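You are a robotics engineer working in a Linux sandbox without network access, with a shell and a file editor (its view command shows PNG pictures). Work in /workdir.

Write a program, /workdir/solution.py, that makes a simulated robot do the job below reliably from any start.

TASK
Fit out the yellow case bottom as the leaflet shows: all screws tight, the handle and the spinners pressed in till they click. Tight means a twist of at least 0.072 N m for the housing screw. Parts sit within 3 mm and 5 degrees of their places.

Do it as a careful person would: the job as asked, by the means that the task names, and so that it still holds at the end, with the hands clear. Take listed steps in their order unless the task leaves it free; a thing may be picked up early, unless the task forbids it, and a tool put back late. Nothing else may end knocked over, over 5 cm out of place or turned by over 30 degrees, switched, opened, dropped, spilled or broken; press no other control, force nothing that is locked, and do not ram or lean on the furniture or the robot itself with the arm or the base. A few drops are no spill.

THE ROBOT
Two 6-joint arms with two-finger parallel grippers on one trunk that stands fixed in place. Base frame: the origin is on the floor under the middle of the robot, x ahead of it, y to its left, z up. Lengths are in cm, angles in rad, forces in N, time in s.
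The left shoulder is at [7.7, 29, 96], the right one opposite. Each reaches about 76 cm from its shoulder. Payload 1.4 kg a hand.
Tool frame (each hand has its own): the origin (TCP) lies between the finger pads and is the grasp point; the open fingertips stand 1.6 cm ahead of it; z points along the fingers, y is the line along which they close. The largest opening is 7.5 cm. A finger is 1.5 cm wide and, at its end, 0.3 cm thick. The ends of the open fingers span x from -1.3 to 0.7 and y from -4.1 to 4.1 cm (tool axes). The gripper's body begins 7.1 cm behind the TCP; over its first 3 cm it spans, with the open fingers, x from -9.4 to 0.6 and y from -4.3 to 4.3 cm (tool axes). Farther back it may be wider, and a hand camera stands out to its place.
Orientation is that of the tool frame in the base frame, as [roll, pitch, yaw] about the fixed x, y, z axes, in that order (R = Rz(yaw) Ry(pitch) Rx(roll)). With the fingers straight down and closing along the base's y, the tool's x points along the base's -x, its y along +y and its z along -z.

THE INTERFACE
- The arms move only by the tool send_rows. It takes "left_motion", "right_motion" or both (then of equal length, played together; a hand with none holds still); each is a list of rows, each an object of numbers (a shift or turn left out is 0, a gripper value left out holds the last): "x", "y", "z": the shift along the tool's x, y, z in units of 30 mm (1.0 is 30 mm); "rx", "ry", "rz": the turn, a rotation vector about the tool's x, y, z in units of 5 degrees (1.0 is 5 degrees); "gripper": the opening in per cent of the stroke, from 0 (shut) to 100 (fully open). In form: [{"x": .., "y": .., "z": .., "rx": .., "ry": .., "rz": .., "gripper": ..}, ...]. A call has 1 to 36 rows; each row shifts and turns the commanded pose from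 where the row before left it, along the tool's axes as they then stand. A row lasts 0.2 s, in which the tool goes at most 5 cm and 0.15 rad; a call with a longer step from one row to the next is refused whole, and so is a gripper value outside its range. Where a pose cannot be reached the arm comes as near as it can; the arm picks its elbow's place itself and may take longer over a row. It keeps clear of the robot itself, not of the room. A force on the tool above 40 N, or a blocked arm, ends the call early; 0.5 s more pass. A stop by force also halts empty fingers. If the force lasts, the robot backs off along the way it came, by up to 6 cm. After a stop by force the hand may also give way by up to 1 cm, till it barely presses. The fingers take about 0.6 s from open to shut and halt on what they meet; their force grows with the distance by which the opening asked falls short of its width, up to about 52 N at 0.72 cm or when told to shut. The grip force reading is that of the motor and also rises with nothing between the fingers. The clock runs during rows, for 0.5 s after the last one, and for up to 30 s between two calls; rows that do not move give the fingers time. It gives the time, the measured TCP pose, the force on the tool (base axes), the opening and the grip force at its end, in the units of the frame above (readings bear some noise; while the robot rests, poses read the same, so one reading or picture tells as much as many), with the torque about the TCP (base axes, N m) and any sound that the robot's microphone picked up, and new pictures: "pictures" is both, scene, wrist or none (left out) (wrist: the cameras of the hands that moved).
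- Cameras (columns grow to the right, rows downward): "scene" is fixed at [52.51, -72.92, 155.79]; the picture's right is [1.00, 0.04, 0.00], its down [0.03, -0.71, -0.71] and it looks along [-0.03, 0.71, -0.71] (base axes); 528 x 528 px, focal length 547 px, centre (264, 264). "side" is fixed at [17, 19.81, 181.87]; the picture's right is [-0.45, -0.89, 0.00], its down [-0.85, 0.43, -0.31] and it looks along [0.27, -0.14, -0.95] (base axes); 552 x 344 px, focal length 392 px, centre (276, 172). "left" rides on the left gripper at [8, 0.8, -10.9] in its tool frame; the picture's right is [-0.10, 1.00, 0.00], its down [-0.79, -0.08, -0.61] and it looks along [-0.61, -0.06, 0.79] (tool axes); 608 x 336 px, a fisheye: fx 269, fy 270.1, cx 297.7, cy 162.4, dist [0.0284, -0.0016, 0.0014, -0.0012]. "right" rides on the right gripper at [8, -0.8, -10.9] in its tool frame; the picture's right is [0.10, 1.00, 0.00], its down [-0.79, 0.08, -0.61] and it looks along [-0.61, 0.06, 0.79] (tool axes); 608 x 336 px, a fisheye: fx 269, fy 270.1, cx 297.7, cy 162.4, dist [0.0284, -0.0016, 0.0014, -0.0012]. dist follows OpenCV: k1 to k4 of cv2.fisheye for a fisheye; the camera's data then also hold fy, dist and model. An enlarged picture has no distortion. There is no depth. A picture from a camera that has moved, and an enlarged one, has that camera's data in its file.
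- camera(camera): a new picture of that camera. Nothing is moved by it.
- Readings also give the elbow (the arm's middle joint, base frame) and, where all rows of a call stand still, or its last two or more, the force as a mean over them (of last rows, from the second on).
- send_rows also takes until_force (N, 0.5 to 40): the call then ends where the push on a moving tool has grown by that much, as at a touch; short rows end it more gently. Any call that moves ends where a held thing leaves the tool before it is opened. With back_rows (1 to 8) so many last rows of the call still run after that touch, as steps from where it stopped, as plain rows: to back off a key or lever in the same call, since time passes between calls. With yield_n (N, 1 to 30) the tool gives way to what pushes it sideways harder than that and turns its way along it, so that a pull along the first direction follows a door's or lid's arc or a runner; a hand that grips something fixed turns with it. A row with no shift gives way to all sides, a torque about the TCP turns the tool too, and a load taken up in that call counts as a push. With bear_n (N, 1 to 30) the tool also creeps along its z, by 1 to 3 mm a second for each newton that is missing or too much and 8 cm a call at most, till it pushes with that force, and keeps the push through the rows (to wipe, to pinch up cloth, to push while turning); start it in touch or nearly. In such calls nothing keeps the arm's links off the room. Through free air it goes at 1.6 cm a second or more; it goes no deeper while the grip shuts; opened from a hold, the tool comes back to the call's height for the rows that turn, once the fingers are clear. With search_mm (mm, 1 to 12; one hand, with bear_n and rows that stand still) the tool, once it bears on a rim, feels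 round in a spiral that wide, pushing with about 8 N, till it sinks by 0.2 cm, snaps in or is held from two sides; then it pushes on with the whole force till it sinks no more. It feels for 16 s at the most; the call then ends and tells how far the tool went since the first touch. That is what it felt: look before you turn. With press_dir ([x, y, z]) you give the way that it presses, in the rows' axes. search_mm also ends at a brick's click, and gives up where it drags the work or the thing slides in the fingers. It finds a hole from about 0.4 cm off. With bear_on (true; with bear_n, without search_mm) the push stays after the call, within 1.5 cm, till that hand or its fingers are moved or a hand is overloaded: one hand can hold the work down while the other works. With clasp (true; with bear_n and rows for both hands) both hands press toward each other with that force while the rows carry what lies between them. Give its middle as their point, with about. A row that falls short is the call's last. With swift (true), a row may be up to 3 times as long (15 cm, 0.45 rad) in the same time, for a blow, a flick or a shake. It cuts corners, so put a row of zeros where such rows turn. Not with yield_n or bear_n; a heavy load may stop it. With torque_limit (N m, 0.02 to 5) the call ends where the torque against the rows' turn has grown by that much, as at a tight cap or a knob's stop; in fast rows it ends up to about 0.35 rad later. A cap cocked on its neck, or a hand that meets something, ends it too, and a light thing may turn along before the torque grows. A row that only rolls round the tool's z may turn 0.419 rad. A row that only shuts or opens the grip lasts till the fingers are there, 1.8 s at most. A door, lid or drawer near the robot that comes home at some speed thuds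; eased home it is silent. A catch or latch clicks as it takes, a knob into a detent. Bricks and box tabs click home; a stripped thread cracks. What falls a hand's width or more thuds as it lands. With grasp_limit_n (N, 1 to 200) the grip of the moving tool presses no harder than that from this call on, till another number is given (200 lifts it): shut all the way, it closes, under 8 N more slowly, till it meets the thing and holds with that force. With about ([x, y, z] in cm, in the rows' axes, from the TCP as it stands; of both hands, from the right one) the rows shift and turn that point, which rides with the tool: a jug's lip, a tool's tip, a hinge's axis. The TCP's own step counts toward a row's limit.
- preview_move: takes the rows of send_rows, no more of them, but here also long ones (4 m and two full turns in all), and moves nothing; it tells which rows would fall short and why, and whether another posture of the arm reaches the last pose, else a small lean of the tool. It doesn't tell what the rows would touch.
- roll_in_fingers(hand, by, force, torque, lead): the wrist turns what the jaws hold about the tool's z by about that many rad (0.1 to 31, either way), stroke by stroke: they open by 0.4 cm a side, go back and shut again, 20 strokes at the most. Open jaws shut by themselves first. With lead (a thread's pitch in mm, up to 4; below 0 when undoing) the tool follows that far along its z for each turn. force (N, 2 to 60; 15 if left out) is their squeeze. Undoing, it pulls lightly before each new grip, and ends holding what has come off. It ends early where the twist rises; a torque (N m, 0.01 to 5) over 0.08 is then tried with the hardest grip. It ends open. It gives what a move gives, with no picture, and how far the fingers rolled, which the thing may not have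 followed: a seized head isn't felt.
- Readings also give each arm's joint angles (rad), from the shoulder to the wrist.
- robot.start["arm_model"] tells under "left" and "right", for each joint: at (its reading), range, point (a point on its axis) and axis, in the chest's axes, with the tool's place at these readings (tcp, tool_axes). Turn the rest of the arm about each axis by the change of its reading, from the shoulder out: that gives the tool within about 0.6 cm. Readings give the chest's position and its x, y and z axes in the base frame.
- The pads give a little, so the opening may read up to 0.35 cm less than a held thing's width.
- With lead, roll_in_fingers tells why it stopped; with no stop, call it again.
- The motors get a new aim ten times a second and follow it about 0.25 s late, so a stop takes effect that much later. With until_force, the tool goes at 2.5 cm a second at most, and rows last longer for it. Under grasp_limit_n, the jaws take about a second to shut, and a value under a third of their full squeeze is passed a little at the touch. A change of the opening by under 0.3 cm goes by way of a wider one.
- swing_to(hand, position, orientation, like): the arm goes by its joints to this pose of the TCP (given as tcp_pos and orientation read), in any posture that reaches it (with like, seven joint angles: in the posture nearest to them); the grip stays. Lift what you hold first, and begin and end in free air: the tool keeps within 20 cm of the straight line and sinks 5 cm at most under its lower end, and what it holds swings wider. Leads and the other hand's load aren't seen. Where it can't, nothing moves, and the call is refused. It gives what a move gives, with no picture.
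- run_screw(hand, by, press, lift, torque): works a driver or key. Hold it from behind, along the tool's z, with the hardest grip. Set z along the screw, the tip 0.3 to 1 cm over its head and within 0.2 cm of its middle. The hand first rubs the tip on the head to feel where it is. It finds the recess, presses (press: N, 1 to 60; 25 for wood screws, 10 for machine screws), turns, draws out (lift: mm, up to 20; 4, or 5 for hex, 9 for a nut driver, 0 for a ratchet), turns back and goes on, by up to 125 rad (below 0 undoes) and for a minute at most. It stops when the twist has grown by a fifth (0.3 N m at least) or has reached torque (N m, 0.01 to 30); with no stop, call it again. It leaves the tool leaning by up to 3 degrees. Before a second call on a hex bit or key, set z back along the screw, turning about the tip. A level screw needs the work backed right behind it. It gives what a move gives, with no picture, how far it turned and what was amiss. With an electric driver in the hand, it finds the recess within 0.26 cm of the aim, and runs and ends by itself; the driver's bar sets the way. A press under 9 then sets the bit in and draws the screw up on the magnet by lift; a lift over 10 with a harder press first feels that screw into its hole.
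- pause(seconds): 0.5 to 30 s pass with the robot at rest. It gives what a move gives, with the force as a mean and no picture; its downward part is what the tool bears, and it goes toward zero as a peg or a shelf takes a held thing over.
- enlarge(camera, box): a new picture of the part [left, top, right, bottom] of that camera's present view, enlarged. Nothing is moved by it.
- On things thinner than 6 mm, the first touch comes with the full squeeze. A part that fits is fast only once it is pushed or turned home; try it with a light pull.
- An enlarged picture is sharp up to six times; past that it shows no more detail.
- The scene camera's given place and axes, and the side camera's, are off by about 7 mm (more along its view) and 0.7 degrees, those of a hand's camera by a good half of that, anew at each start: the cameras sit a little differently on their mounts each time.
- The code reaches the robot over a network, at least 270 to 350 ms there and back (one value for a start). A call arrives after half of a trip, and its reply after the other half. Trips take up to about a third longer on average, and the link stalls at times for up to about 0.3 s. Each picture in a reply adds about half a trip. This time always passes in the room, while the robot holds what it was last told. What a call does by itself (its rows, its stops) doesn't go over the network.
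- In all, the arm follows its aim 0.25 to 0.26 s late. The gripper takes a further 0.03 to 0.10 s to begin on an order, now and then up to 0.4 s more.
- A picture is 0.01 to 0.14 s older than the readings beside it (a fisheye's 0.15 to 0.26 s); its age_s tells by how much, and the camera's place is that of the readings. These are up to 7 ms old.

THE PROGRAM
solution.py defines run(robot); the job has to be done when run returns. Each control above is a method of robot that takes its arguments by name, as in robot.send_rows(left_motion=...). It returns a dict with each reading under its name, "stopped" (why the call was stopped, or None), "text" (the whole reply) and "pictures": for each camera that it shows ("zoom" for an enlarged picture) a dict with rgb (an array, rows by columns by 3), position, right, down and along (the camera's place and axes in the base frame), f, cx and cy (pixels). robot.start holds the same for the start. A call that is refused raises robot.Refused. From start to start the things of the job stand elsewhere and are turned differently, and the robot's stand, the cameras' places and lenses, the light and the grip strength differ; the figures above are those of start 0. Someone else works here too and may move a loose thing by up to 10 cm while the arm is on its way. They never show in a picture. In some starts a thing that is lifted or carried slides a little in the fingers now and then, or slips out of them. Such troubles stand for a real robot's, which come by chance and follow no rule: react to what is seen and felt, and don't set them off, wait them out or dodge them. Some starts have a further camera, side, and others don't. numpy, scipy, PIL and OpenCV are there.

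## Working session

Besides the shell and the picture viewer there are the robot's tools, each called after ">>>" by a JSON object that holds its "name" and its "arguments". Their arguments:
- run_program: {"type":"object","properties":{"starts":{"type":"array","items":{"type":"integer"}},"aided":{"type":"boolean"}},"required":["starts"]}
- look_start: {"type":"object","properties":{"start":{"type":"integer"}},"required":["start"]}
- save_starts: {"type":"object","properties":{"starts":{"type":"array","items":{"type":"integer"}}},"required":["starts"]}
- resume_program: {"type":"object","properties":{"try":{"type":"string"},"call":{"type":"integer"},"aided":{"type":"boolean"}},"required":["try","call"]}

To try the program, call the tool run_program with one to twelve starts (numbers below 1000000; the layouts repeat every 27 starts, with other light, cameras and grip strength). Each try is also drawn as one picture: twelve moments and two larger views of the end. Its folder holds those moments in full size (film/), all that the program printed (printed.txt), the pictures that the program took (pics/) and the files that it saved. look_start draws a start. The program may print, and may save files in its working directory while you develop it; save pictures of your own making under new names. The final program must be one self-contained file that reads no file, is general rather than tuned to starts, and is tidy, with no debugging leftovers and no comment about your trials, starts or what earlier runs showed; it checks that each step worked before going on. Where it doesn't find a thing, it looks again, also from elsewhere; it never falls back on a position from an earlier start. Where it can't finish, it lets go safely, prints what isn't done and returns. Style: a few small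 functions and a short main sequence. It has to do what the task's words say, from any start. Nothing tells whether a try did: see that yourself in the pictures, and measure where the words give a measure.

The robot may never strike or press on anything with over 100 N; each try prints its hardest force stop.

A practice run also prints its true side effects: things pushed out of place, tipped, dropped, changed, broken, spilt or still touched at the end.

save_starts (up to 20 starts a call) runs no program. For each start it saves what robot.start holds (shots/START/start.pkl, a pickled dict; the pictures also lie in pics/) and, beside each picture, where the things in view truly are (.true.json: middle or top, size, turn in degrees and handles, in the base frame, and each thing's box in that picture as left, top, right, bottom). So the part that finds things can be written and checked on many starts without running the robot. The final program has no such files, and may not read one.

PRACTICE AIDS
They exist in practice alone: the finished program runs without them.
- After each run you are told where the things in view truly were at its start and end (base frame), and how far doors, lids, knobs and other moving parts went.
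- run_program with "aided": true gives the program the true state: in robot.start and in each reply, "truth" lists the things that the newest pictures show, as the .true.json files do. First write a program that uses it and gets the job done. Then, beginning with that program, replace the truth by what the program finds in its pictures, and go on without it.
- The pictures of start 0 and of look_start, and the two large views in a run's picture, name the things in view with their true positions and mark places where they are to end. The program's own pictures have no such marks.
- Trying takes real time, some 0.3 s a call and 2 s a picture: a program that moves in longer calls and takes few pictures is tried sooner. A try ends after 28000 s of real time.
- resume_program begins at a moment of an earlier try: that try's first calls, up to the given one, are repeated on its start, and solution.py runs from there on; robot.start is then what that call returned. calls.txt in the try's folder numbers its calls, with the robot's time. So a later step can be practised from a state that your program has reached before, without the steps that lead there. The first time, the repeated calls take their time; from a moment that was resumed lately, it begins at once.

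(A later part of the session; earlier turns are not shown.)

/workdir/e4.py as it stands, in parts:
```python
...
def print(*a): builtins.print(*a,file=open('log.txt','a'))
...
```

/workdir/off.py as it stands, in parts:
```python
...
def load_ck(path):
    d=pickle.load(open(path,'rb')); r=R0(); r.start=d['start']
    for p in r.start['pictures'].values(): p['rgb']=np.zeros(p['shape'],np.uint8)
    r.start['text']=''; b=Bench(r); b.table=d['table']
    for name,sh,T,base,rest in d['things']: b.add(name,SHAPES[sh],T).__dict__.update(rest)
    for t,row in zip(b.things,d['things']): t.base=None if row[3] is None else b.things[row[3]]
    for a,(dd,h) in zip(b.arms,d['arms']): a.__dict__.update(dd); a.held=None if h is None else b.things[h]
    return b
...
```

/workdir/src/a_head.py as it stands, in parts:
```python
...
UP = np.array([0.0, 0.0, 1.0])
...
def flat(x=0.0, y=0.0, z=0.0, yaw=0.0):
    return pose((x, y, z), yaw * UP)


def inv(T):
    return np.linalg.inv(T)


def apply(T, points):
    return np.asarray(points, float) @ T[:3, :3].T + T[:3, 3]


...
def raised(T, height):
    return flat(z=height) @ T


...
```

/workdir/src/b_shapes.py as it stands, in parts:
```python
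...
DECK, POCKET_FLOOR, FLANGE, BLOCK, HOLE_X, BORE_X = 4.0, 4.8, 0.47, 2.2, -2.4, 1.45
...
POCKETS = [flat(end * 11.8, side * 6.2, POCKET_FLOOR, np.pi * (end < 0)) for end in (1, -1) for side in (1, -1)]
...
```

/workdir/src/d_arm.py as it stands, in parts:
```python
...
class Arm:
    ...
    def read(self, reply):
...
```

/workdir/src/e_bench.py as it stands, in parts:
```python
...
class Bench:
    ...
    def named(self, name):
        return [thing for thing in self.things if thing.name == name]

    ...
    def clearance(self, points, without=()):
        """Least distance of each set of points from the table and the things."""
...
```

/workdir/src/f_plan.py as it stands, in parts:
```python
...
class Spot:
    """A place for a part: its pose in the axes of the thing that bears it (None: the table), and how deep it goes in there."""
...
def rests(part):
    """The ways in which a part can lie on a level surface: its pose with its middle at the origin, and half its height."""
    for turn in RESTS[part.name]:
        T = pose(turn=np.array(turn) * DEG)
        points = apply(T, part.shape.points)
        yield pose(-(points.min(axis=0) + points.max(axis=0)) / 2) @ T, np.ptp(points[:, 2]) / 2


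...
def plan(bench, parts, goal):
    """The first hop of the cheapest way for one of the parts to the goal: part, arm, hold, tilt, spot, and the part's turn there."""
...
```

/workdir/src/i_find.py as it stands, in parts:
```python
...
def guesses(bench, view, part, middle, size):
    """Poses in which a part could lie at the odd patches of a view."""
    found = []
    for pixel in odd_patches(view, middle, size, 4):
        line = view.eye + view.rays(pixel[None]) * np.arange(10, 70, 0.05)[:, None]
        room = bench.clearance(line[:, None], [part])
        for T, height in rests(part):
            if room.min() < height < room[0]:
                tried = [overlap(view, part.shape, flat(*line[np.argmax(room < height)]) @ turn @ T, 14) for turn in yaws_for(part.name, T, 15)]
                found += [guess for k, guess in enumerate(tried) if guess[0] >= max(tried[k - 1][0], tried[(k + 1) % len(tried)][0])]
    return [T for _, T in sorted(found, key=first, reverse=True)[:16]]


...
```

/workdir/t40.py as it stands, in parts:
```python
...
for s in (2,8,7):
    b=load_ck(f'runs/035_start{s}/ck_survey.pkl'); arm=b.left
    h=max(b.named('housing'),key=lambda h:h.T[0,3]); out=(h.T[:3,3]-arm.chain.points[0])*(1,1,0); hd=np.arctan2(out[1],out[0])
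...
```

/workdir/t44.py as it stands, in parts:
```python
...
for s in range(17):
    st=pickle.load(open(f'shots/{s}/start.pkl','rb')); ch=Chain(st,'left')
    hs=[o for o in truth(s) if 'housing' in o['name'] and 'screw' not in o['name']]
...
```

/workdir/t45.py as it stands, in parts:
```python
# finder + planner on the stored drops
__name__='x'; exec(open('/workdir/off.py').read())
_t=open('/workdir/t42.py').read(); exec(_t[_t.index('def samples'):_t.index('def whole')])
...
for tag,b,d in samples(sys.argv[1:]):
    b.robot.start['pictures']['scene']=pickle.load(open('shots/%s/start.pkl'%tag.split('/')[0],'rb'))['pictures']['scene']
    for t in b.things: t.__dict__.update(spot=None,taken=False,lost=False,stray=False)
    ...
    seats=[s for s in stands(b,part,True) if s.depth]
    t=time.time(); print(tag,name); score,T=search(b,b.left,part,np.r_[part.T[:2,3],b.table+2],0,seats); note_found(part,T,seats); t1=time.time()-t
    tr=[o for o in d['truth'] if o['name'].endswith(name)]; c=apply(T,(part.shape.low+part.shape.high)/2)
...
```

```bash
cd /workdir; sed -i '/^first, second = itemgetter/d' src/a_head.py; sed -i -E 's/key=first/key=itemgetter(0)/g; s/key=lambda ([a-z]+): \1\[([01])\]/key=itemgetter(\2)/g' src/*.py; sed -i 's/note_found(part,T,seats)/note_found(b,part,T,seats)/' t45.py
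cat > t46.py <<'EOF'
# regrasp planner on random fallen poses
__name__='x'; exec(open('/workdir/off.py').read())
LOG=[]
def log(*a): LOG.append(' '.join(map(str,a)))
def state(s,name):
    b=load_ck(f'runs/035_start{s}/ck_survey.pkl'); b.robot.start['pictures']['scene']=pickle.load(open(f'shots/{s}/start.pkl','rb'))['pictures']['scene']
    for t in b.things: t.__dict__.update(spot=None,taken=False,lost=False,stray=False)
    case=b.named('case')[0]
    def fit_(p,base,local): p.base,p.local,p.T,p.fitted=base,local,base.T@local,True
    order=['housing','screw','handle','bush','spinner']; n=order.index(name); H=b.named('housing'); B=b.named('bush')
    if n>0:
        for h,k in zip(H,(2,3,0,1)): fit_(h,case,POCKETS[k])
    if n>1:
        for p,h in zip(b.named('screw'),H): fit_(p,h,flat(HOLE_X,0,FLANGE))
    if n>2: fit_(b.named('handle')[0],case,flat(z=DECK))
    if n>3:
        for p,h in zip(B,H): fit_(p,h,flat(BORE_X,0,BLOCK))
    goals=[[Spot(case,POCKETS[k],.4) for k in (2,3,0,1)],[Spot(h,flat(HOLE_X,0,1.14),FLANGE) for h in H],[Spot(case,flat(z=DECK),.9)]*4,[Spot(h,flat(BORE_X,0,BLOCK+.3),.9) for h in H],[Spot(x,flat(z=.4),1.8) for x in B]][n]
    return b,goals
def chain(b,part,goal):
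    for hop in range(6):
        part,arm,hold,tilt,spot,turn=plan(b,[part],goal)
        part.T=spot.T@turn; part.base=spot.base; part.local=inv(spot.base.T)@part.T if spot.base else None; part.stray=not spot.base
        if spot is goal: return hop+1
    return 99
if len(sys.argv)>1:
  name=sys.argv[1]; rng=np.random.default_rng(int(sys.argv[3]) if len(sys.argv)>3 else 0); ok=0
  for i in range(int(sys.argv[2])):
    s=int(rng.choice([1,2,3,5,7,8,10,12,14,15,16])); b,goals=state(s,name); g=int(rng.integers(4)); part=b.named(name)[g%len(b.named(name))]; goal=goals[g]
    if name not in('housing','handle'):
        for p,gg in zip(b.named(name)[:g],goals): p.base,p.local,p.T,p.fitted=gg.base,gg.local,gg.T,True
    R=list(rests(part))
    while True:
        u=rng.choice([0,rng.random(),rng.random(),1]); xy=part.T[:2,3]*(1-u)+goal.T[:2,3]*u+rng.normal(0,2.5,2); k=int(rng.integers(len(R))) if name=='spinner' else int(rng.integers(2)) if name in ROUND else 0
        T=flat(*xy,95,rng.uniform(0,6.28))@R[k][0]; P=apply(T,part.shape.points[::3]); hs=np.arange(0,25,.02); c=b.clearance(P[None]-hs[:,None,None]*UP,[part]); T=raised(T,-hs[np.argmax(c<0)-1])
        low=apply(T,part.shape.points)[:,2].min(); under=b.clearance(np.r_[apply(T,(part.shape.low+part.shape.high)/2)[:2],low][None],[part])
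        if under<.1 and low<b.table+7.1: break
    part.T,part.base,part.stray,part.taken=T,None,True,True; del LOG[:]; t=time.time()
    try: n=chain(b,part,goal); ok+=n<99
    except Trouble as e: n='FAIL'
    print(i,s,'goal',g,'rest',k,'at',T[:3,3].round(1),'h %.1f'%(low-b.table),'in case',apply(inv(b.named('case')[0].T),T[:3,3])[:2].round(1),'axis',T[:3,2].round(1),'hops',n,'%.0fs'%(time.time()-t),flush=True)
    if len(sys.argv)>4:
        for l in LOG: print('      ',l)
  print('ok',ok)
EOF
export OMP_NUM_THREADS=1; (timeout 560 python3 t45.py spinner > /tmp/a.txt 2>&1 &  timeout 500 python3 t46.py screw 30 0 v > /tmp/b.txt 2>&1; wait); grep -v candidate /tmp/a.txt | paste - - | cut -c1-170; cut -c1-230 /tmp/b.txt
```

```text
1/2 spinner	  score 2.58 lean 114 [ 46.759 -37.72   77.044] truth ([48.5, -36.2, 76.9], 117) in None 18s
1/6 spinner	  score 2.50 lean 98 [ 61.723 -21.626  76.579] truth ([62.9, -20.3, 76.5], 99) in None 13s
2/2 spinner	  score 2.67 lean 14 [ 56.24  -32.045  78.524] truth ([56.3, -30.4, 78.9], 22) in None 14s
2/6 spinner	  score 3.04 lean 81 [ 49.88  -26.593  76.425] truth ([49.7, -25.4, 76.6], 82) in None 14s
3/2 spinner	  score 2.53 lean 90 [40.477 -4.117 76.362] truth ([40.9, -3.7, 76.1], 90) in None 11s
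3/6 spinner	  score 2.44 lean 92 [ 57.992 -18.164  76.428] truth ([58.3, -17.5, 75.8], 50) in None 13s
5/2 spinner	  score 3.05 lean 57 [ 51.392 -21.249  76.35 ] truth ([51.0, -20.4, 76.4], 51) in None 14s
5/6 spinner	  score 1.64 lean 106 [ 69.375 -15.339  76.136] truth ([59.1, -20.4, 76.1], 90) in None 12s
7/2 spinner	  score 3.15 lean 47 [ 57.345 -17.832  76.491] truth ([55.4, -19.9, 76.1], 46) in None 13s
7/6 spinner	  score 3.01 lean 50 [ 56.496 -17.485  75.997] truth ([55.0, -19.7, 75.8], 50) in None 14s
8/2 spinner	  score 2.50 lean 17 [ 53.397 -31.263  78.865] truth ([53.6, -30.0, 78.9], 17) in None 14s
8/6 spinner	  score 2.73 lean 60 [ 56.854 -12.499  80.116] truth ([56.3, -11.0, 80.0], 60) in None 13s
10/2 spinner	  score 1.89 lean 41 [ 53.1   -35.15   78.948] truth ([54.4, -34.4, 78.1], 41) in None 16s
10/6 spinner	  score 2.90 lean 51 [49.918  0.202 79.81 ] truth ([50.2, 0.4, 79.8], 50) in None 13s
0 15 goal 2 rest 0 at [ 33.6 -20.8  76.3] h 1.2 in case [ 19.9 -20.5] axis [0. 0. 1.] hops 1 5s
       plan screw [ 33.623 -20.798  76.315] -> [ 60.698 -11.292  79.908] housing goal right Hold tilt 30 tool z [ 0.475  0.157 -0.866] [ 0.442  0.234 -0.866] incline 0.00 cost 1.87
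1 16 goal 2 rest 1 at [ 50.6 -18.3  74.5] h 0.0 in case [20.3 -3.5] axis [1.  0.2 0.2] hops 2 9s
       plan screw [ 50.576 -18.288  74.538] -> [ 39.    -48.299  74.537] table  right AnyHold tilt 102 tool z [ 0.398  0.085 -0.914] [-0.    -0.407 -0.914] incline -0.00 cost 7.51
       plan screw [ 39.    -48.299  74.537] -> [60.405 -7.473 80.026] housing goal right AnyHold tilt 48 tool z [-0.     0.5   -0.866] [ 0.73  -0.137 -0.669] incline -0.00 cost 3.76
2 14 goal 2 rest 1 at [ 37.9 -18.1  75.8] h 1.2 in case [ 18.7 -18.3] axis [1.  0.2 0.2] hops 2 7s
       plan screw [ 37.932 -18.121  75.778] -> [ 38.217 -53.773  74.565] table  right AnyHold tilt 90 tool z [ 0.205  0.037 -0.978] [ 0.147  0.147 -0.978] incline -0.00 cost 7.17
       plan screw [ 38.217 -53.773  74.565] -> [61.762 -7.201 80.054] housing goal right AnyHold tilt 48 tool z [-0.354 -0.354 -0.866] [ 0.739 -0.079 -0.669] incline -0.00 cost 3.69
3 1 goal 0 rest 1 at [62.8  8.9 79.9] h 5.3 in case [-8.7  5.6] axis [-0.2 -1.   0.2] hops FAIL 4s
4 15 goal 2 rest 1 at [ 49.1 -13.   81.4] h 7.0 in case [11.6 -5.3] axis [-0.9 -0.4  0.2] hops 2 5s
       plan screw [ 49.149 -13.043  81.438] -> [ 48.306 -10.827  79.908] housing  right AnyHold tilt -36 tool z [ 0.603  0.29  -0.743] [ 0.361 -0.464 -0.809] incline 0.00 cost 5.23
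       plan screw [ 48.306 -10.827  79.908] -> [ 60.698 -11.292  79.908] housing goal right Hold tilt 30 tool z [ 0.442  0.234 -0.866] [ 0.442  0.234 -0.866] incline 0.00 cost 1.92
5 3 goal 1 rest 0 at [46.9 14.2 82.1] h 7.0 in case [-13.1  -6.6] axis [0. 0. 1.] hops 1 5s
       plan screw [46.89  14.185 82.095] -> [47.675 10.54  79.878] housing goal left Hold tilt 21 tool z [ 0.345 -0.097 -0.934] [ 0.328 -0.144 -0.934] incline 0.00 cost 1.49
6 1 goal 0 rest 0 at [58.6  3.7 79.3] h 4.0 in case [-3.3  1.7] axis [0. 0. 1.] hops 1 4s
       plan screw [58.643  3.735 79.315] -> [63.384  9.617 80.112] housing goal left Hold tilt 36 tool z [ 0.556 -0.192 -0.809] [ 0.575 -0.123 -0.809] incline 0.00 cost 2.34
7 10 goal 0 rest 0 at [53.6  3.4 79.1] h 4.0 in case [-1.6 -0.9] axis [0. 0. 1.] hops 1 5s
       plan screw [53.605  3.422 79.095] -> [59.874 11.917 79.891] housing goal left Hold tilt 30 tool z [ 0.439 -0.239 -0.866] [ 0.456 -0.205 -0.866] incline 0.00 cost 1.91
8 16 goal 0 rest 1 at [62.8  9.8 79.7] h 5.2 in case [-7.9  8.4] axis [-1.   0.   0.2] hops 2 5s
       plan screw [62.801  9.782 79.738] -> [48.198 11.453 80.026] housing  left AnyHold tilt -36 tool z [ 0.669 -0.002 -0.743] [ 0.382  0.446 -0.809] incline 0.00 cost 5.74
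       plan screw [48.198 11.453 80.026] -> [60.597 11.326 80.026] housing goal left Hold tilt 30 tool z [ 0.43  -0.254 -0.866] [ 0.491 -0.092 -0.866] incline 0.00 cost 1.91
9 1 goal 1 rest 1 at [53.  10.  79.9] h 5.3 in case [-9.4 -4.2] axis [-1.   0.   0.2] hops 1 4s
       plan screw [52.95   9.992 79.878] -> [50.992 10.067 80.112] housing goal left AnyHold tilt -36 tool z [ 0.669 -0.012 -0.743] [ 0.394  0.436 -0.809] incline 0.00 cost 3.50
10 7 goal 2 rest 1 at [55.5 -6.3 78.7] h 4.0 in case [12.7 -1.4] axis [0.7 0.6 0.2] hops 2 7s
       plan screw [55.536 -6.319 78.738] -> [ 37.    -42.307  74.735] table  right AnyHold tilt 102 tool z [ 0.305  0.269 -0.914] [-0.    -0.407 -0.914] incline -0.00 cost 8.94
       plan screw [ 37.    -42.307  74.735] -> [63.207 -3.216 80.224] housing goal right AnyHold tilt 48 tool z [-0.     0.5   -0.866] [ 0.729 -0.146 -0.669] incline -0.00 cost 3.86
11 2 goal 2 rest 0 at [67.5 -8.4 78.9] h 4.0 in case [10.4 10.2] axis [0. 0. 1.] hops FAIL 4s
12 5 goal 0 rest 1 at [57.5  6.5 78.5] h 4.0 in case [-5.   2.2] axis [ 0.3 -0.9  0.2] hops 2 8s
       plan screw [57.492  6.467 78.518] -> [37.217 41.761 74.5  ] table  left AnyHold tilt 114 tool z [ 0.187 -0.557 -0.809] [ 0.416 -0.416 -0.809] incline -0.00 cost 7.80
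       plan screw [37.217 41.761 74.5  ] -> [61.427 10.917 79.989] housing goal left AnyHold tilt 48 tool z [-0.354  0.354 -0.866] [ 0.731  0.134 -0.669] incline -0.00 cost 3.61
13 2 goal 3 rest 0 at [ 41.2 -18.6  74.9] h 0.0 in case [ 21.2 -15.9] axis [0. 0. 1.] hops 1 4s
       plan screw [ 41.199 -18.575  74.935] -> [51.154 -7.019 79.727] housing goal right Hold tilt 21 tool z [ 0.329  0.142 -0.934] [ 0.315  0.171 -0.934] incline 0.00 cost 1.54
14 3 goal 2 rest 0 at [ 38.6 -25.4  76.3] h 1.2 in case [ 25.3 -19.2] axis [0. 0. 1.] hops 1 4s
       plan screw [ 38.556 -25.41   76.295] -> [62.058 -6.79  79.878] housing goal right Hold tilt 36 tool z [ 0.57   0.145 -0.809] [ 0.564  0.165 -0.809] incline 0.00 cost 2.14
15 3 goal 0 rest 0 at [ 41.  -29.3  75.1] h 0.0 in case [ 29.4 -17.2] axis [0. 0. 1.] hops 2 5s
       plan screw [ 41.006 -29.274  75.095] -> [49.733 -8.147 79.878] housing  right Hold tilt 21 tool z [ 0.358  0.014 -0.934] [ 0.289  0.212 -0.934] incline 0.00 cost 3.57
       plan screw [49.733 -8.147 79.878] -> [60.001 11.897 79.878] housing goal left Hold tilt 33 tool z [ 0.394 -0.376 -0.839] [ 0.499 -0.219 -0.839] incline 0.00 cost 2.06
16 14 goal 1 rest 0 at [ 33.  -24.1  75.3] h 0.0 in case [ 24.3 -23.6] axis [0. 0. 1.] hops 1 5s
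       plan screw [ 33.038 -24.136  75.255] -> [48.106 10.708 80.054] housing goal right Hold tilt 33 tool z [ 0.51  -0.192 -0.839] [ 0.321  0.44  -0.839] incline 0.00 cost 1.94
17 14 goal 3 rest 0 at [ 47.1 -11.9  82.3] h 7.0 in case [13.1 -8.8] axis [0. 0. 1.] hops 1 4s
       plan screw [ 47.079 -11.922  82.255] -> [49.391 -8.048 80.054] housing goal right Hold tilt 21 tool z [ 0.325  0.152 -0.934] [ 0.297  0.2   -0.934] incline 0.00 cost 1.53
18 12 goal 1 rest 1 at [ 42.  -25.   75.6] h 1.2 in case [ 27.  -12.4] axis [ 0.8 -0.5  0.2] hops 1 5s
       plan screw [ 42.039 -25.031  75.578] -> [51.025 10.818 79.863] housing goal right AnyHold tilt 60 tool z [-0.26   0.166 -0.951] [ 0.605  0.619 -0.5  ] incline -0.00 cost 4.59
19 16 goal 0 rest 1 at [59.5 11.1 79.8] h 5.3 in case [-9.1  5.1] axis [ 0.6 -0.7  0.2] hops 2 9s
       plan screw [59.523 11.066 79.818] -> [39.307 24.008 74.537] table  left AnyHold tilt 108 tool z [ 0.329 -0.376 -0.866] [ 0.5   -0.    -0.866] incline -0.00 cost 10.33
       plan screw [39.307 24.008 74.537] -> [60.597 11.326 80.026] housing goal left AnyHold tilt 54 tool z [-0.407 -0.    -0.914] [ 0.705  0.397 -0.588] incline -0.00 cost 5.41
20 7 goal 0 rest 0 at [ 52.  -15.8  75.4] h 0.0 in case [22.2 -4.7] axis [0. 0. 1.] hops 2 4s
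       plan screw [ 51.966 -15.786  75.435] -> [50.81  -2.923 80.224] housing  right Hold tilt 24 tool z [ 0.399  0.079 -0.914] [ 0.357  0.195 -0.914] incline 0.00 cost 3.79
       plan screw [50.81  -2.923 80.224] -> [63.65  15.579 80.224] housing goal left Hold tilt 33 tool z [ 0.34  -0.425 -0.839] [ 0.534 -0.107 -0.839] incline 0.00 cost 2.14
21 16 goal 1 rest 1 at [ 34.7 -18.1  74.5] h 0.0 in case [ 20.3 -19.4] axis [-0.4  0.9  0.2] hops 1 4s
       plan screw [ 34.652 -18.143  74.538] -> [48.198 11.453 80.026] housing goal left AnyHold tilt -36 tool z [ 0.269 -0.613 -0.743] [ 0.382  0.446 -0.809] incline 0.00 cost 3.39
22 1 goal 0 rest 1 at [61.5  3.5 78.6] h 4.0 in case [-3.3  4.6] axis [-0.  -1.   0.2] hops FAIL 4s
23 10 goal 3 rest 1 at [ 36.2 -34.6  74.4] h 0.0 in case [ 34.4 -22.1] axis [-0.8  0.6  0.2] hops FAIL 5s
24 15 goal 3 rest 0 at [47.4 -7.  79.1] h 4.0 in case [ 5.6 -7.3] axis [0. 0. 1.] hops 1 6s
       plan screw [47.357 -6.987 79.115] -> [ 48.306 -10.827  79.908] housing goal right Hold tilt 21 tool z [ 0.303  0.191 -0.934] [ 0.317  0.167 -0.934] incline 0.00 cost 1.54
25 16 goal 1 rest 1 at [42.4 -5.  74.5] h 0.0 in case [  7.1 -11.8] axis [0.9 0.4 0.2] hops 2 8s
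       plan screw [42.438 -5.019 74.538] -> [38.693 24.008 74.537] table  left AnyHold tilt -90 tool z [ 0.192  0.08  -0.978] [-0.208  0.    -0.978] incline 0.00 cost 8.71
       plan screw [38.693 24.008 74.537] -> [48.198 11.453 80.026] housing goal left AnyHold tilt -36 tool z [ 0.669 -0.    -0.743] [ 0.382  0.446 -0.809] incline 0.00 cost 3.32
26 12 goal 2 rest 1 at [60.  -7.7 79.6] h 5.2 in case [8.4 4.2] axis [ 0.1 -1.   0.2] hops FAIL 4s
27 16 goal 3 rest 0 at [ 45.1 -14.8  79.2] h 4.0 in case [16.9 -9. ] axis [0. 0. 1.] hops 1 4s
       plan screw [ 45.141 -14.801  79.235] -> [48.005 -7.346 80.026] housing goal right Hold tilt 21 tool z [ 0.186  0.306 -0.934] [ 0.312  0.176 -0.934] incline 0.00 cost 1.55
28 1 goal 0 rest 1 at [ 37.7 -36.   74.6] h 0.0 in case [ 37.1 -17.8] axis [ 0.2 -0.9  0.2] hops 2 7s
       plan screw [ 37.699 -36.014  74.638] -> [ 36.    -13.716  74.623] table  right AnyHold tilt 78 tool z [-0. -0. -1.] [ 0.  0. -1.] incline -0.00 cost 8.27
       plan screw [ 36.    -13.716  74.623] -> [63.384  9.617 80.112] housing goal right AnyHold tilt 54 tool z [ 0.    -0.407 -0.914] [ 0.715  0.379 -0.588] incline -0.00 cost 4.50
29 3 goal 0 rest 0 at [52.5  5.9 79.1] h 4.0 in case [-4.3 -1.9] axis [0. 0. 1.] hops 1 4s
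       plan screw [52.472  5.937 79.095] -> [60.001 11.897 79.878] housing goal left Hold tilt 30 tool z [ 0.456 -0.206 -0.866] [ 0.458 -0.201 -0.866] incline 0.00 cost 1.88
ok 25
```

```bash
cd /workdir; for f in $(grep -l "left the tool" runs/0*/log.txt); do echo "== $f"; grep -v "TEXT\|fit[0-9]" $f | grep -B4 "left the tool" | cut -c1-140; done
```

```text
== runs/013_start0/log.txt
   closed 4.41 [ 0.03 -0.01 -0.01 -0.01 -0.08 -0.11] 36.1
   grip vs plan (tool axes) [-0.01  0.04 -0.03  0.03 -0.05 -0.04]
    glide [-0.25 -0.01 -0.56 -0.14  1.17  0.08] sag [-0.04  0.16 -1.01  0.55  0.62  0.  ] F [ 0.  -0.1  0.2]
    held housing change in tool [-0.   -0.05  0.01 -0.02  0.65  0.06] w 4.41
   STOPPED 126.5 stopped in row 15 (left hand): the held thing left the tool; the commanded pose is now the measured one
== runs/018_start13/log.txt
rel seat [-0.05  0.08  0.26  0.4   1.4  -0.17]
CHECKPOINT peck0 call 133 t 280.0
    shift [ 0.3  -0.04  0.3  -0.29 -0.69  0.03] F [1.4 1.  0.5]
    held screw change in tool [ 0.03 -0.01  0.03 -0.03  1.16  0.02] w 0.78
   STOPPED 286.0 stopped in row 8 (left hand): the held thing left the tool; the commanded pose is now the measured one
== runs/021_start13/log.txt
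    glide [-0.1  -0.06 -0.03 -0.09  0.19 -0.03] sag [ 1. -2. -2. -7.  6.  1.] F [-0.9  0.4 -0.7]
    glide [ 0.17 -0.07 -0.04 -0.16 -0.16  0.02] sag [ 2. -4.  0. -6.  6.  1.] F [-0.6  0.9 -0.7]
    glide [-0.05  0.03 -0.03  0.07  0.1  -0.01] sag [ 2. -4. -0. -6.  6.  1.] F [-1.4  0.7 -0.4]
  screw gap 0.34 [-0.01  0.  ] hole in tool [0.24 0.01 1.98]
   STOPPED 437.1 stopped in row 14 (left hand): the held thing left the tool; the commanded pose is now the measured one
  strokes t 437.1 lag [  33.   20.  -22.   21.   16. -317.] F [ 0.9 -0.1  0.4] M [0.02, 0.01, -0.02] w 0.66 gf 0.0
    pos [  0.29   1.42   0.51 -10.32  -2.    17.21]
   TRUTH case bottom [55.5, 2.6, 76.6] -94.0 0 [74.0, 79.2]
   TRUTH housing screw [50.0, 12.4, 79.3] 104.0 0 [78.5, 80.1]
   STOPPED 445.1 stopped in row 21 (left hand): the held thing left the tool; the commanded pose is now the measured one
== runs/023_start13/log.txt
   TRUTH case bottom [57.7, -0.2, 76.6] -94.0 0 [74.0, 79.2]
   TRUTH housing screw [52.2, 9.7, 78.9] -158.0 0 [78.1, 79.7]
    back t944 ahead,left,up [-0.11 -0.11  0.12] rot [-0.15 -0.48  0.2 ] err [ 5. -1. -1.  2.  9.  8.] lead [ 7. 24. 12. -9.  8.  7.] F [-1.7
  7 force 25 limit 0.00 closed 0.72 40.4 hole in tool [0.6  0.03 1.81] M [-0.03, 0.09, 0.0]
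   STOPPED 949.0 stopped in row 9 (left hand): the held thing left the tool; the commanded pose is now the measured one
--
   TRUTH housing screw [52.4, 9.8, 78.9] -158.0 0 [78.1, 79.7]
    back t954 ahead,left,up [-0.02 -0.24  0.13] rot [-0.5  -0.71 -0.07] err [  5.  -3.   4. -13.   9.   1.] lead [ 7. 24. 12. -9.  8.  7.] F
  screw gap -0.08 [-0.04 -0.03] hole in tool [0.41 0.14 1.88]
  8 force 25 limit 0.00 closed 0.77 40.1 hole in tool [0.47 0.05 1.87] M [-0.07, -0.03, 0.01]
   STOPPED 961.2 stopped in row 9 (left hand): the held thing left the tool; the commanded pose is now the measured one
--
   TRUTH case bottom [58.0, -0.1, 76.6] -95.0 0 [74.0, 79.2]
   TRUTH housing screw [52.6, 9.8, 78.9] -161.0 0 [78.1, 79.7]
    back t967 ahead,left,up [-0.12 -0.09  0.11] rot [-0.31 -0.42 -0.27] err [  5.  -7.  12. -13.   5.  -2.] lead [ 7. 24. 12. -9.  8.  7.] F
  9 force 35 limit 0.00 closed 0.77 34.1 hole in tool [0.58 0.1  1.77] M [0.0, 0.0, 0.01]
   STOPPED 971.0 stopped in row 9 (left hand): the held thing left the tool; the commanded pose is now the measured one
--
   TRUTH case bottom [58.2, -0.2, 76.6] -95.0 0 [74.0, 79.2]
   TRUTH housing screw [52.9, 9.7, 78.9] -161.0 0 [78.1, 79.7]
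    back t976 ahead,left,up [-0.07 -0.16  0.12] rot [-0.14 -0.47 -0.19] err [ 5. -2.  1. -5.  7. -1.] lead [ 7. 24. 12. -9.  8.  7.] F [-1. 
  10 force 35 limit 0.00 closed 0.76 34.2 hole in tool [0.67 0.28 1.71] M [0.02, 0.05, 0.05]
   STOPPED 981.0 stopped in row 9 (left hand): the held thing left the tool; the commanded pose is now the measured one
--
   TRUTH case bottom [58.7, 0.1, 76.6] -96.0 0 [74.0, 79.2]
   TRUTH housing screw [53.4, 10.0, 78.9] -162.0 0 [78.1, 79.7]
    back t999 ahead,left,up [-0.19 -0.06  0.14] rot [-0.13 -0.41 -0.35] err [  6.  -8.  12. -10.   6.  -2.] lead [ 7. 24. 12. -9.  8.  7.] F
  12 force 52 limit 0.00 closed 0.64 51.1 hole in tool [ 0.52 -0.13  1.87] M [0.05, 0.03, 0.1]
   STOPPED 1001.7 stopped in row 4 (left hand): the held thing left the tool; the commanded pose is now the measured one
== runs/033_start0/log.txt
  screw gap -0.10 hole in tool [0.96 0.61 4.74] creep [ 0.71  0.47 -0.15]
    glide [-0.04 -0.01  0.21 -1.21  0.28 -0.2 ] q2 1.46 F [-1.7  0.6  0. ]
    lower: left 1.31 -> 0.46 F [-2.5  0.6  1. ]
    lower: left 0.46 -> 0.02 F [-3.4  1.3 -0.5]
   STOPPED 1804.9 stopped in row 30 (left hand): the held thing left the tool; the commanded pose is now the measured one
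--
    lower: left 0.78 -> 0.12 F [ 0.8 -0.4  0.7]
    lower: left 0.12 -> -0.03 F [-0.4 -0.1 -0.4]
   at part [-0.08 -0.07 -0.03  0.04  1.75 -0.01]
   closed 0.78 [-0.09 -0.06  0.    0.04  1.69 -0.07] 36.1
   STOPPED 1850.4 stopped in row 8 (right hand): the held thing left the tool; the commanded pose is now the measured one
TROUBLE stopped in row 8 (right hand): the held thing left the tool; the commanded pose is now the measured one
== runs/033_start13/log.txt
    glide [-0.08  0.01 -0.15 -0.1   0.12  0.19] q2 2.53 F [ 0.3 -0.6 -0.1]
    lower: left 0.75 -> -0.00 F [-1.3 -0.1  1.3]
   at part [ 0.05  0.08 -0.   -0.34  1.41  0.24]
   closed 0.79 [ 0.01  0.13 -0.01 -0.39  1.46  0.32] 38.3
   STOPPED 898.3 stopped in row 8 (right hand): the held thing left the tool; the commanded pose is now the measured one
TROUBLE stopped in row 8 (right hand): the held thing left the tool; the commanded pose is now the measured one
== runs/033_start4/log.txt
    back t988 miss [ 0.36 -0.03  0.1 ] bias [0.4  0.13 0.  ] F [ 0.  -0.9  0.3] q2 0.73
    turn t993 [-0.13  0.12 -0.19 -0.63 -0.58  1.15] lag [  1.  10. -34.  35.  -5. -20.] dq [-0.15 -0.05  0.12 -0.14 -0.71 -0.91] F [ 3.3 -0.
  stroke 46 rise -0.06 twist -0.21 True
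    back t997 miss [0.25 0.09 0.06] bias [0.4  0.16 0.  ] F [ 0.8 -0.7 -0.8] q2 0.72
   STOPPED 999.1 stopped in row 6 (left hand): the held thing left the tool; the commanded pose is now the measured one
== runs/033_start7/log.txt
    glide [-0.01 -0.04  0.01  0.01 -0.09  0.17] q2 1.43 F [-0.9  0.1  0.4]
    lower: left 1.11 -> 0.23 F [-1.6  0.5  0.4]
    lower: left 0.23 -> 0.23 F [-0.4  0.9 -0.2]
    lower: left 0.23 -> 0.03 F [ 0.4  0.7 -0.4]
   STOPPED 1528.3 stopped in row 9 (left hand): the held thing left the tool; the commanded pose is now the measured one
== runs/033_start9/log.txt
    back t870 miss [-0.03  0.26  0.16] bias [-0.1  0.4  0. ] F [-2.  -1.   0.1] q2 0.76
    turn t874 [-0.4   0.23 -0.14  0.89  0.38  1.23] lag [ -0.  32. -67.  42.  26.   7.] dq [ 0.14  0.6  -1.28  1.08  0.73  0.97] F [-2.7 -2.
  stroke 28 rise 0.04 twist 9.13 True
    back t878 miss [-0.11  0.27 -0.14] bias [-0.15  0.4   0.  ] F [-0.7  0.  -0.3] q2 0.73
   STOPPED 880.0 stopped in row 2 (right hand): the held thing left the tool; the commanded pose is now the measured one
--
    turn t1133 [-0.55  0.1  -0.18 -0.78  1.44  1.4 ] lag [ -3.  -0.   5. -26.  15.  17.] dq [ 0.13  0.75 -1.59  1.25  0.71  0.97] F [ 0.3  1
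  stroke 50 rise -0.07 twist -0.76 True
    back t1138 miss [0.12 0.06 0.23] bias [-0.35  0.35  0.  ] F [-1.7 -0.6  0.6] q2 0.68
  screw gap -0.08 hole in tool [ 0.49 -0.11  1.62] creep [ 0.69  0.04 -0.06]
   STOPPED 1144.5 stopped in row 19 (right hand): the held thing left the tool; the commanded pose is now the measured one
--
    glide [-0.72 -0.2  -0.17  0.46 -1.17 -0.39] q2 0.55 F [-5.  -1.7 -0.6]
    lower: left 0.93 -> 0.26 F [-3.2 -1.6  0. ]
    lower: left 0.26 -> 0.15 F [-1.1 -0.7  0. ]
    lower: left 0.15 -> 0.02 F [1.8 0.2 4.2]
   STOPPED 1307.8 stopped in row 16 (right hand): the held thing left the tool; the commanded pose is now the measured one
--
    glide [-0.25 -0.24  0.18  0.5  -2.41 -0.31] q2 0.52 F [-0.3  0.1  0.4]
    lower: left 1.28 -> 0.47 F [ 2.1  0.2 -0.2]
    lower: left 0.47 -> 0.39 F [-0.5  0.   0.1]
    lower: left 0.39 -> -0.41 F [-3.5 -1.6  0.8]
   STOPPED 1474.2 stopped in row 18 (right hand): the held thing left the tool; the commanded pose is now the measured one
== runs/035_start2/log.txt
   closed 4.45 [-0.07  0.03 -0.01 -0.19  1.15  0.13] 36.6
    lift [-0.14  0.17 -0.18 -0.01  0.17  0.23] F [-0.1 -0.1  0.9] w 4.45
   MOVED since reading 0.11 0.16
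    held housing change [-0.01 -0.02 -0.06 -0.01  0.08 -0.45] w 4.45
   STOPPED 329.3 stopped in row 8 (left hand): the held thing left the tool; the commanded pose is now the measured one
TROUBLE stopped in row 8 (left hand): the held thing left the tool; the commanded pose is now the measured one
== runs/035_start3/log.txt
   at part [-0.01 -0.1   0.05 -0.23  1.    0.15]
   closed 4.92 [ 0.01  0.03  0.05 -0.22  0.92  0.24] 44.9
    lift [-0.21 -0.07 -0.42 -0.04  0.71 -0.1 ] F [-1.1  0.8 -0.9] w 4.92
    held spinner change [-0.    0.03  0.01 -0.02 -0.15  0.06] w 4.92
   STOPPED 523.4 stopped in row 10 (right hand): the held thing left the tool; the commanded pose is now the measured one
TROUBLE stopped in row 10 (right hand): the held thing left the tool; the commanded pose is now the measured one
```

```bash
cd /workdir && ls && wc -l src/*.py
```

```text
__pycache__
ba1.py
cal0.pkl
dev.py
e1.py
e10.py
e11.py
e12.py
e13.py
e14.py
e15.py
e16.py
e17.py
e18.py
e19.py
e2.py
e20.py
e21.py
e3.py
e4.py
e5.py
e6.py
e7.py
e8.py
e9.py
fake.py
geo.py
kin.py
lib0.py
mk.sh
models0.py
mont.py
off.py
pics
plot.py
runs
shots
solution.py
src
src_v1
src_v2
src_v3
src_v4
start0
t1.py
t10.py
t11.py
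t12.py
t13.py
t14.py
t15.py
t16.py
t17.py
t18.py
t19.py
t2.py
t20.py
t21.py
t22.py
t23.py
t24.py
t25.py
t26.py
t27.py
t28.py
t29.py
t3.py
t30.py
t31.py
t32.py
t33.py
t34.py
t35.py
t36.py
t37.py
t38.py
t39.py
t4.py
t40.py
t41.py
t42.py
t43.py
t44.py
t45.py
t46.py
t5.py
t6.py
t7.py
t8.py
t9.py
tl.py
tools_leaf.py
xdraw.py
xh.py
   73 src/a_head.py
  134 src/b_shapes.py
  244 src/c_vision.py
  227 src/d_arm.py
  243 src/e_bench.py
  176 src/f_plan.py
  181 src/g_act.py
   86 src/h_screw.py
  129 src/i_find.py
  156 src/j_job.py
 1649 total
```

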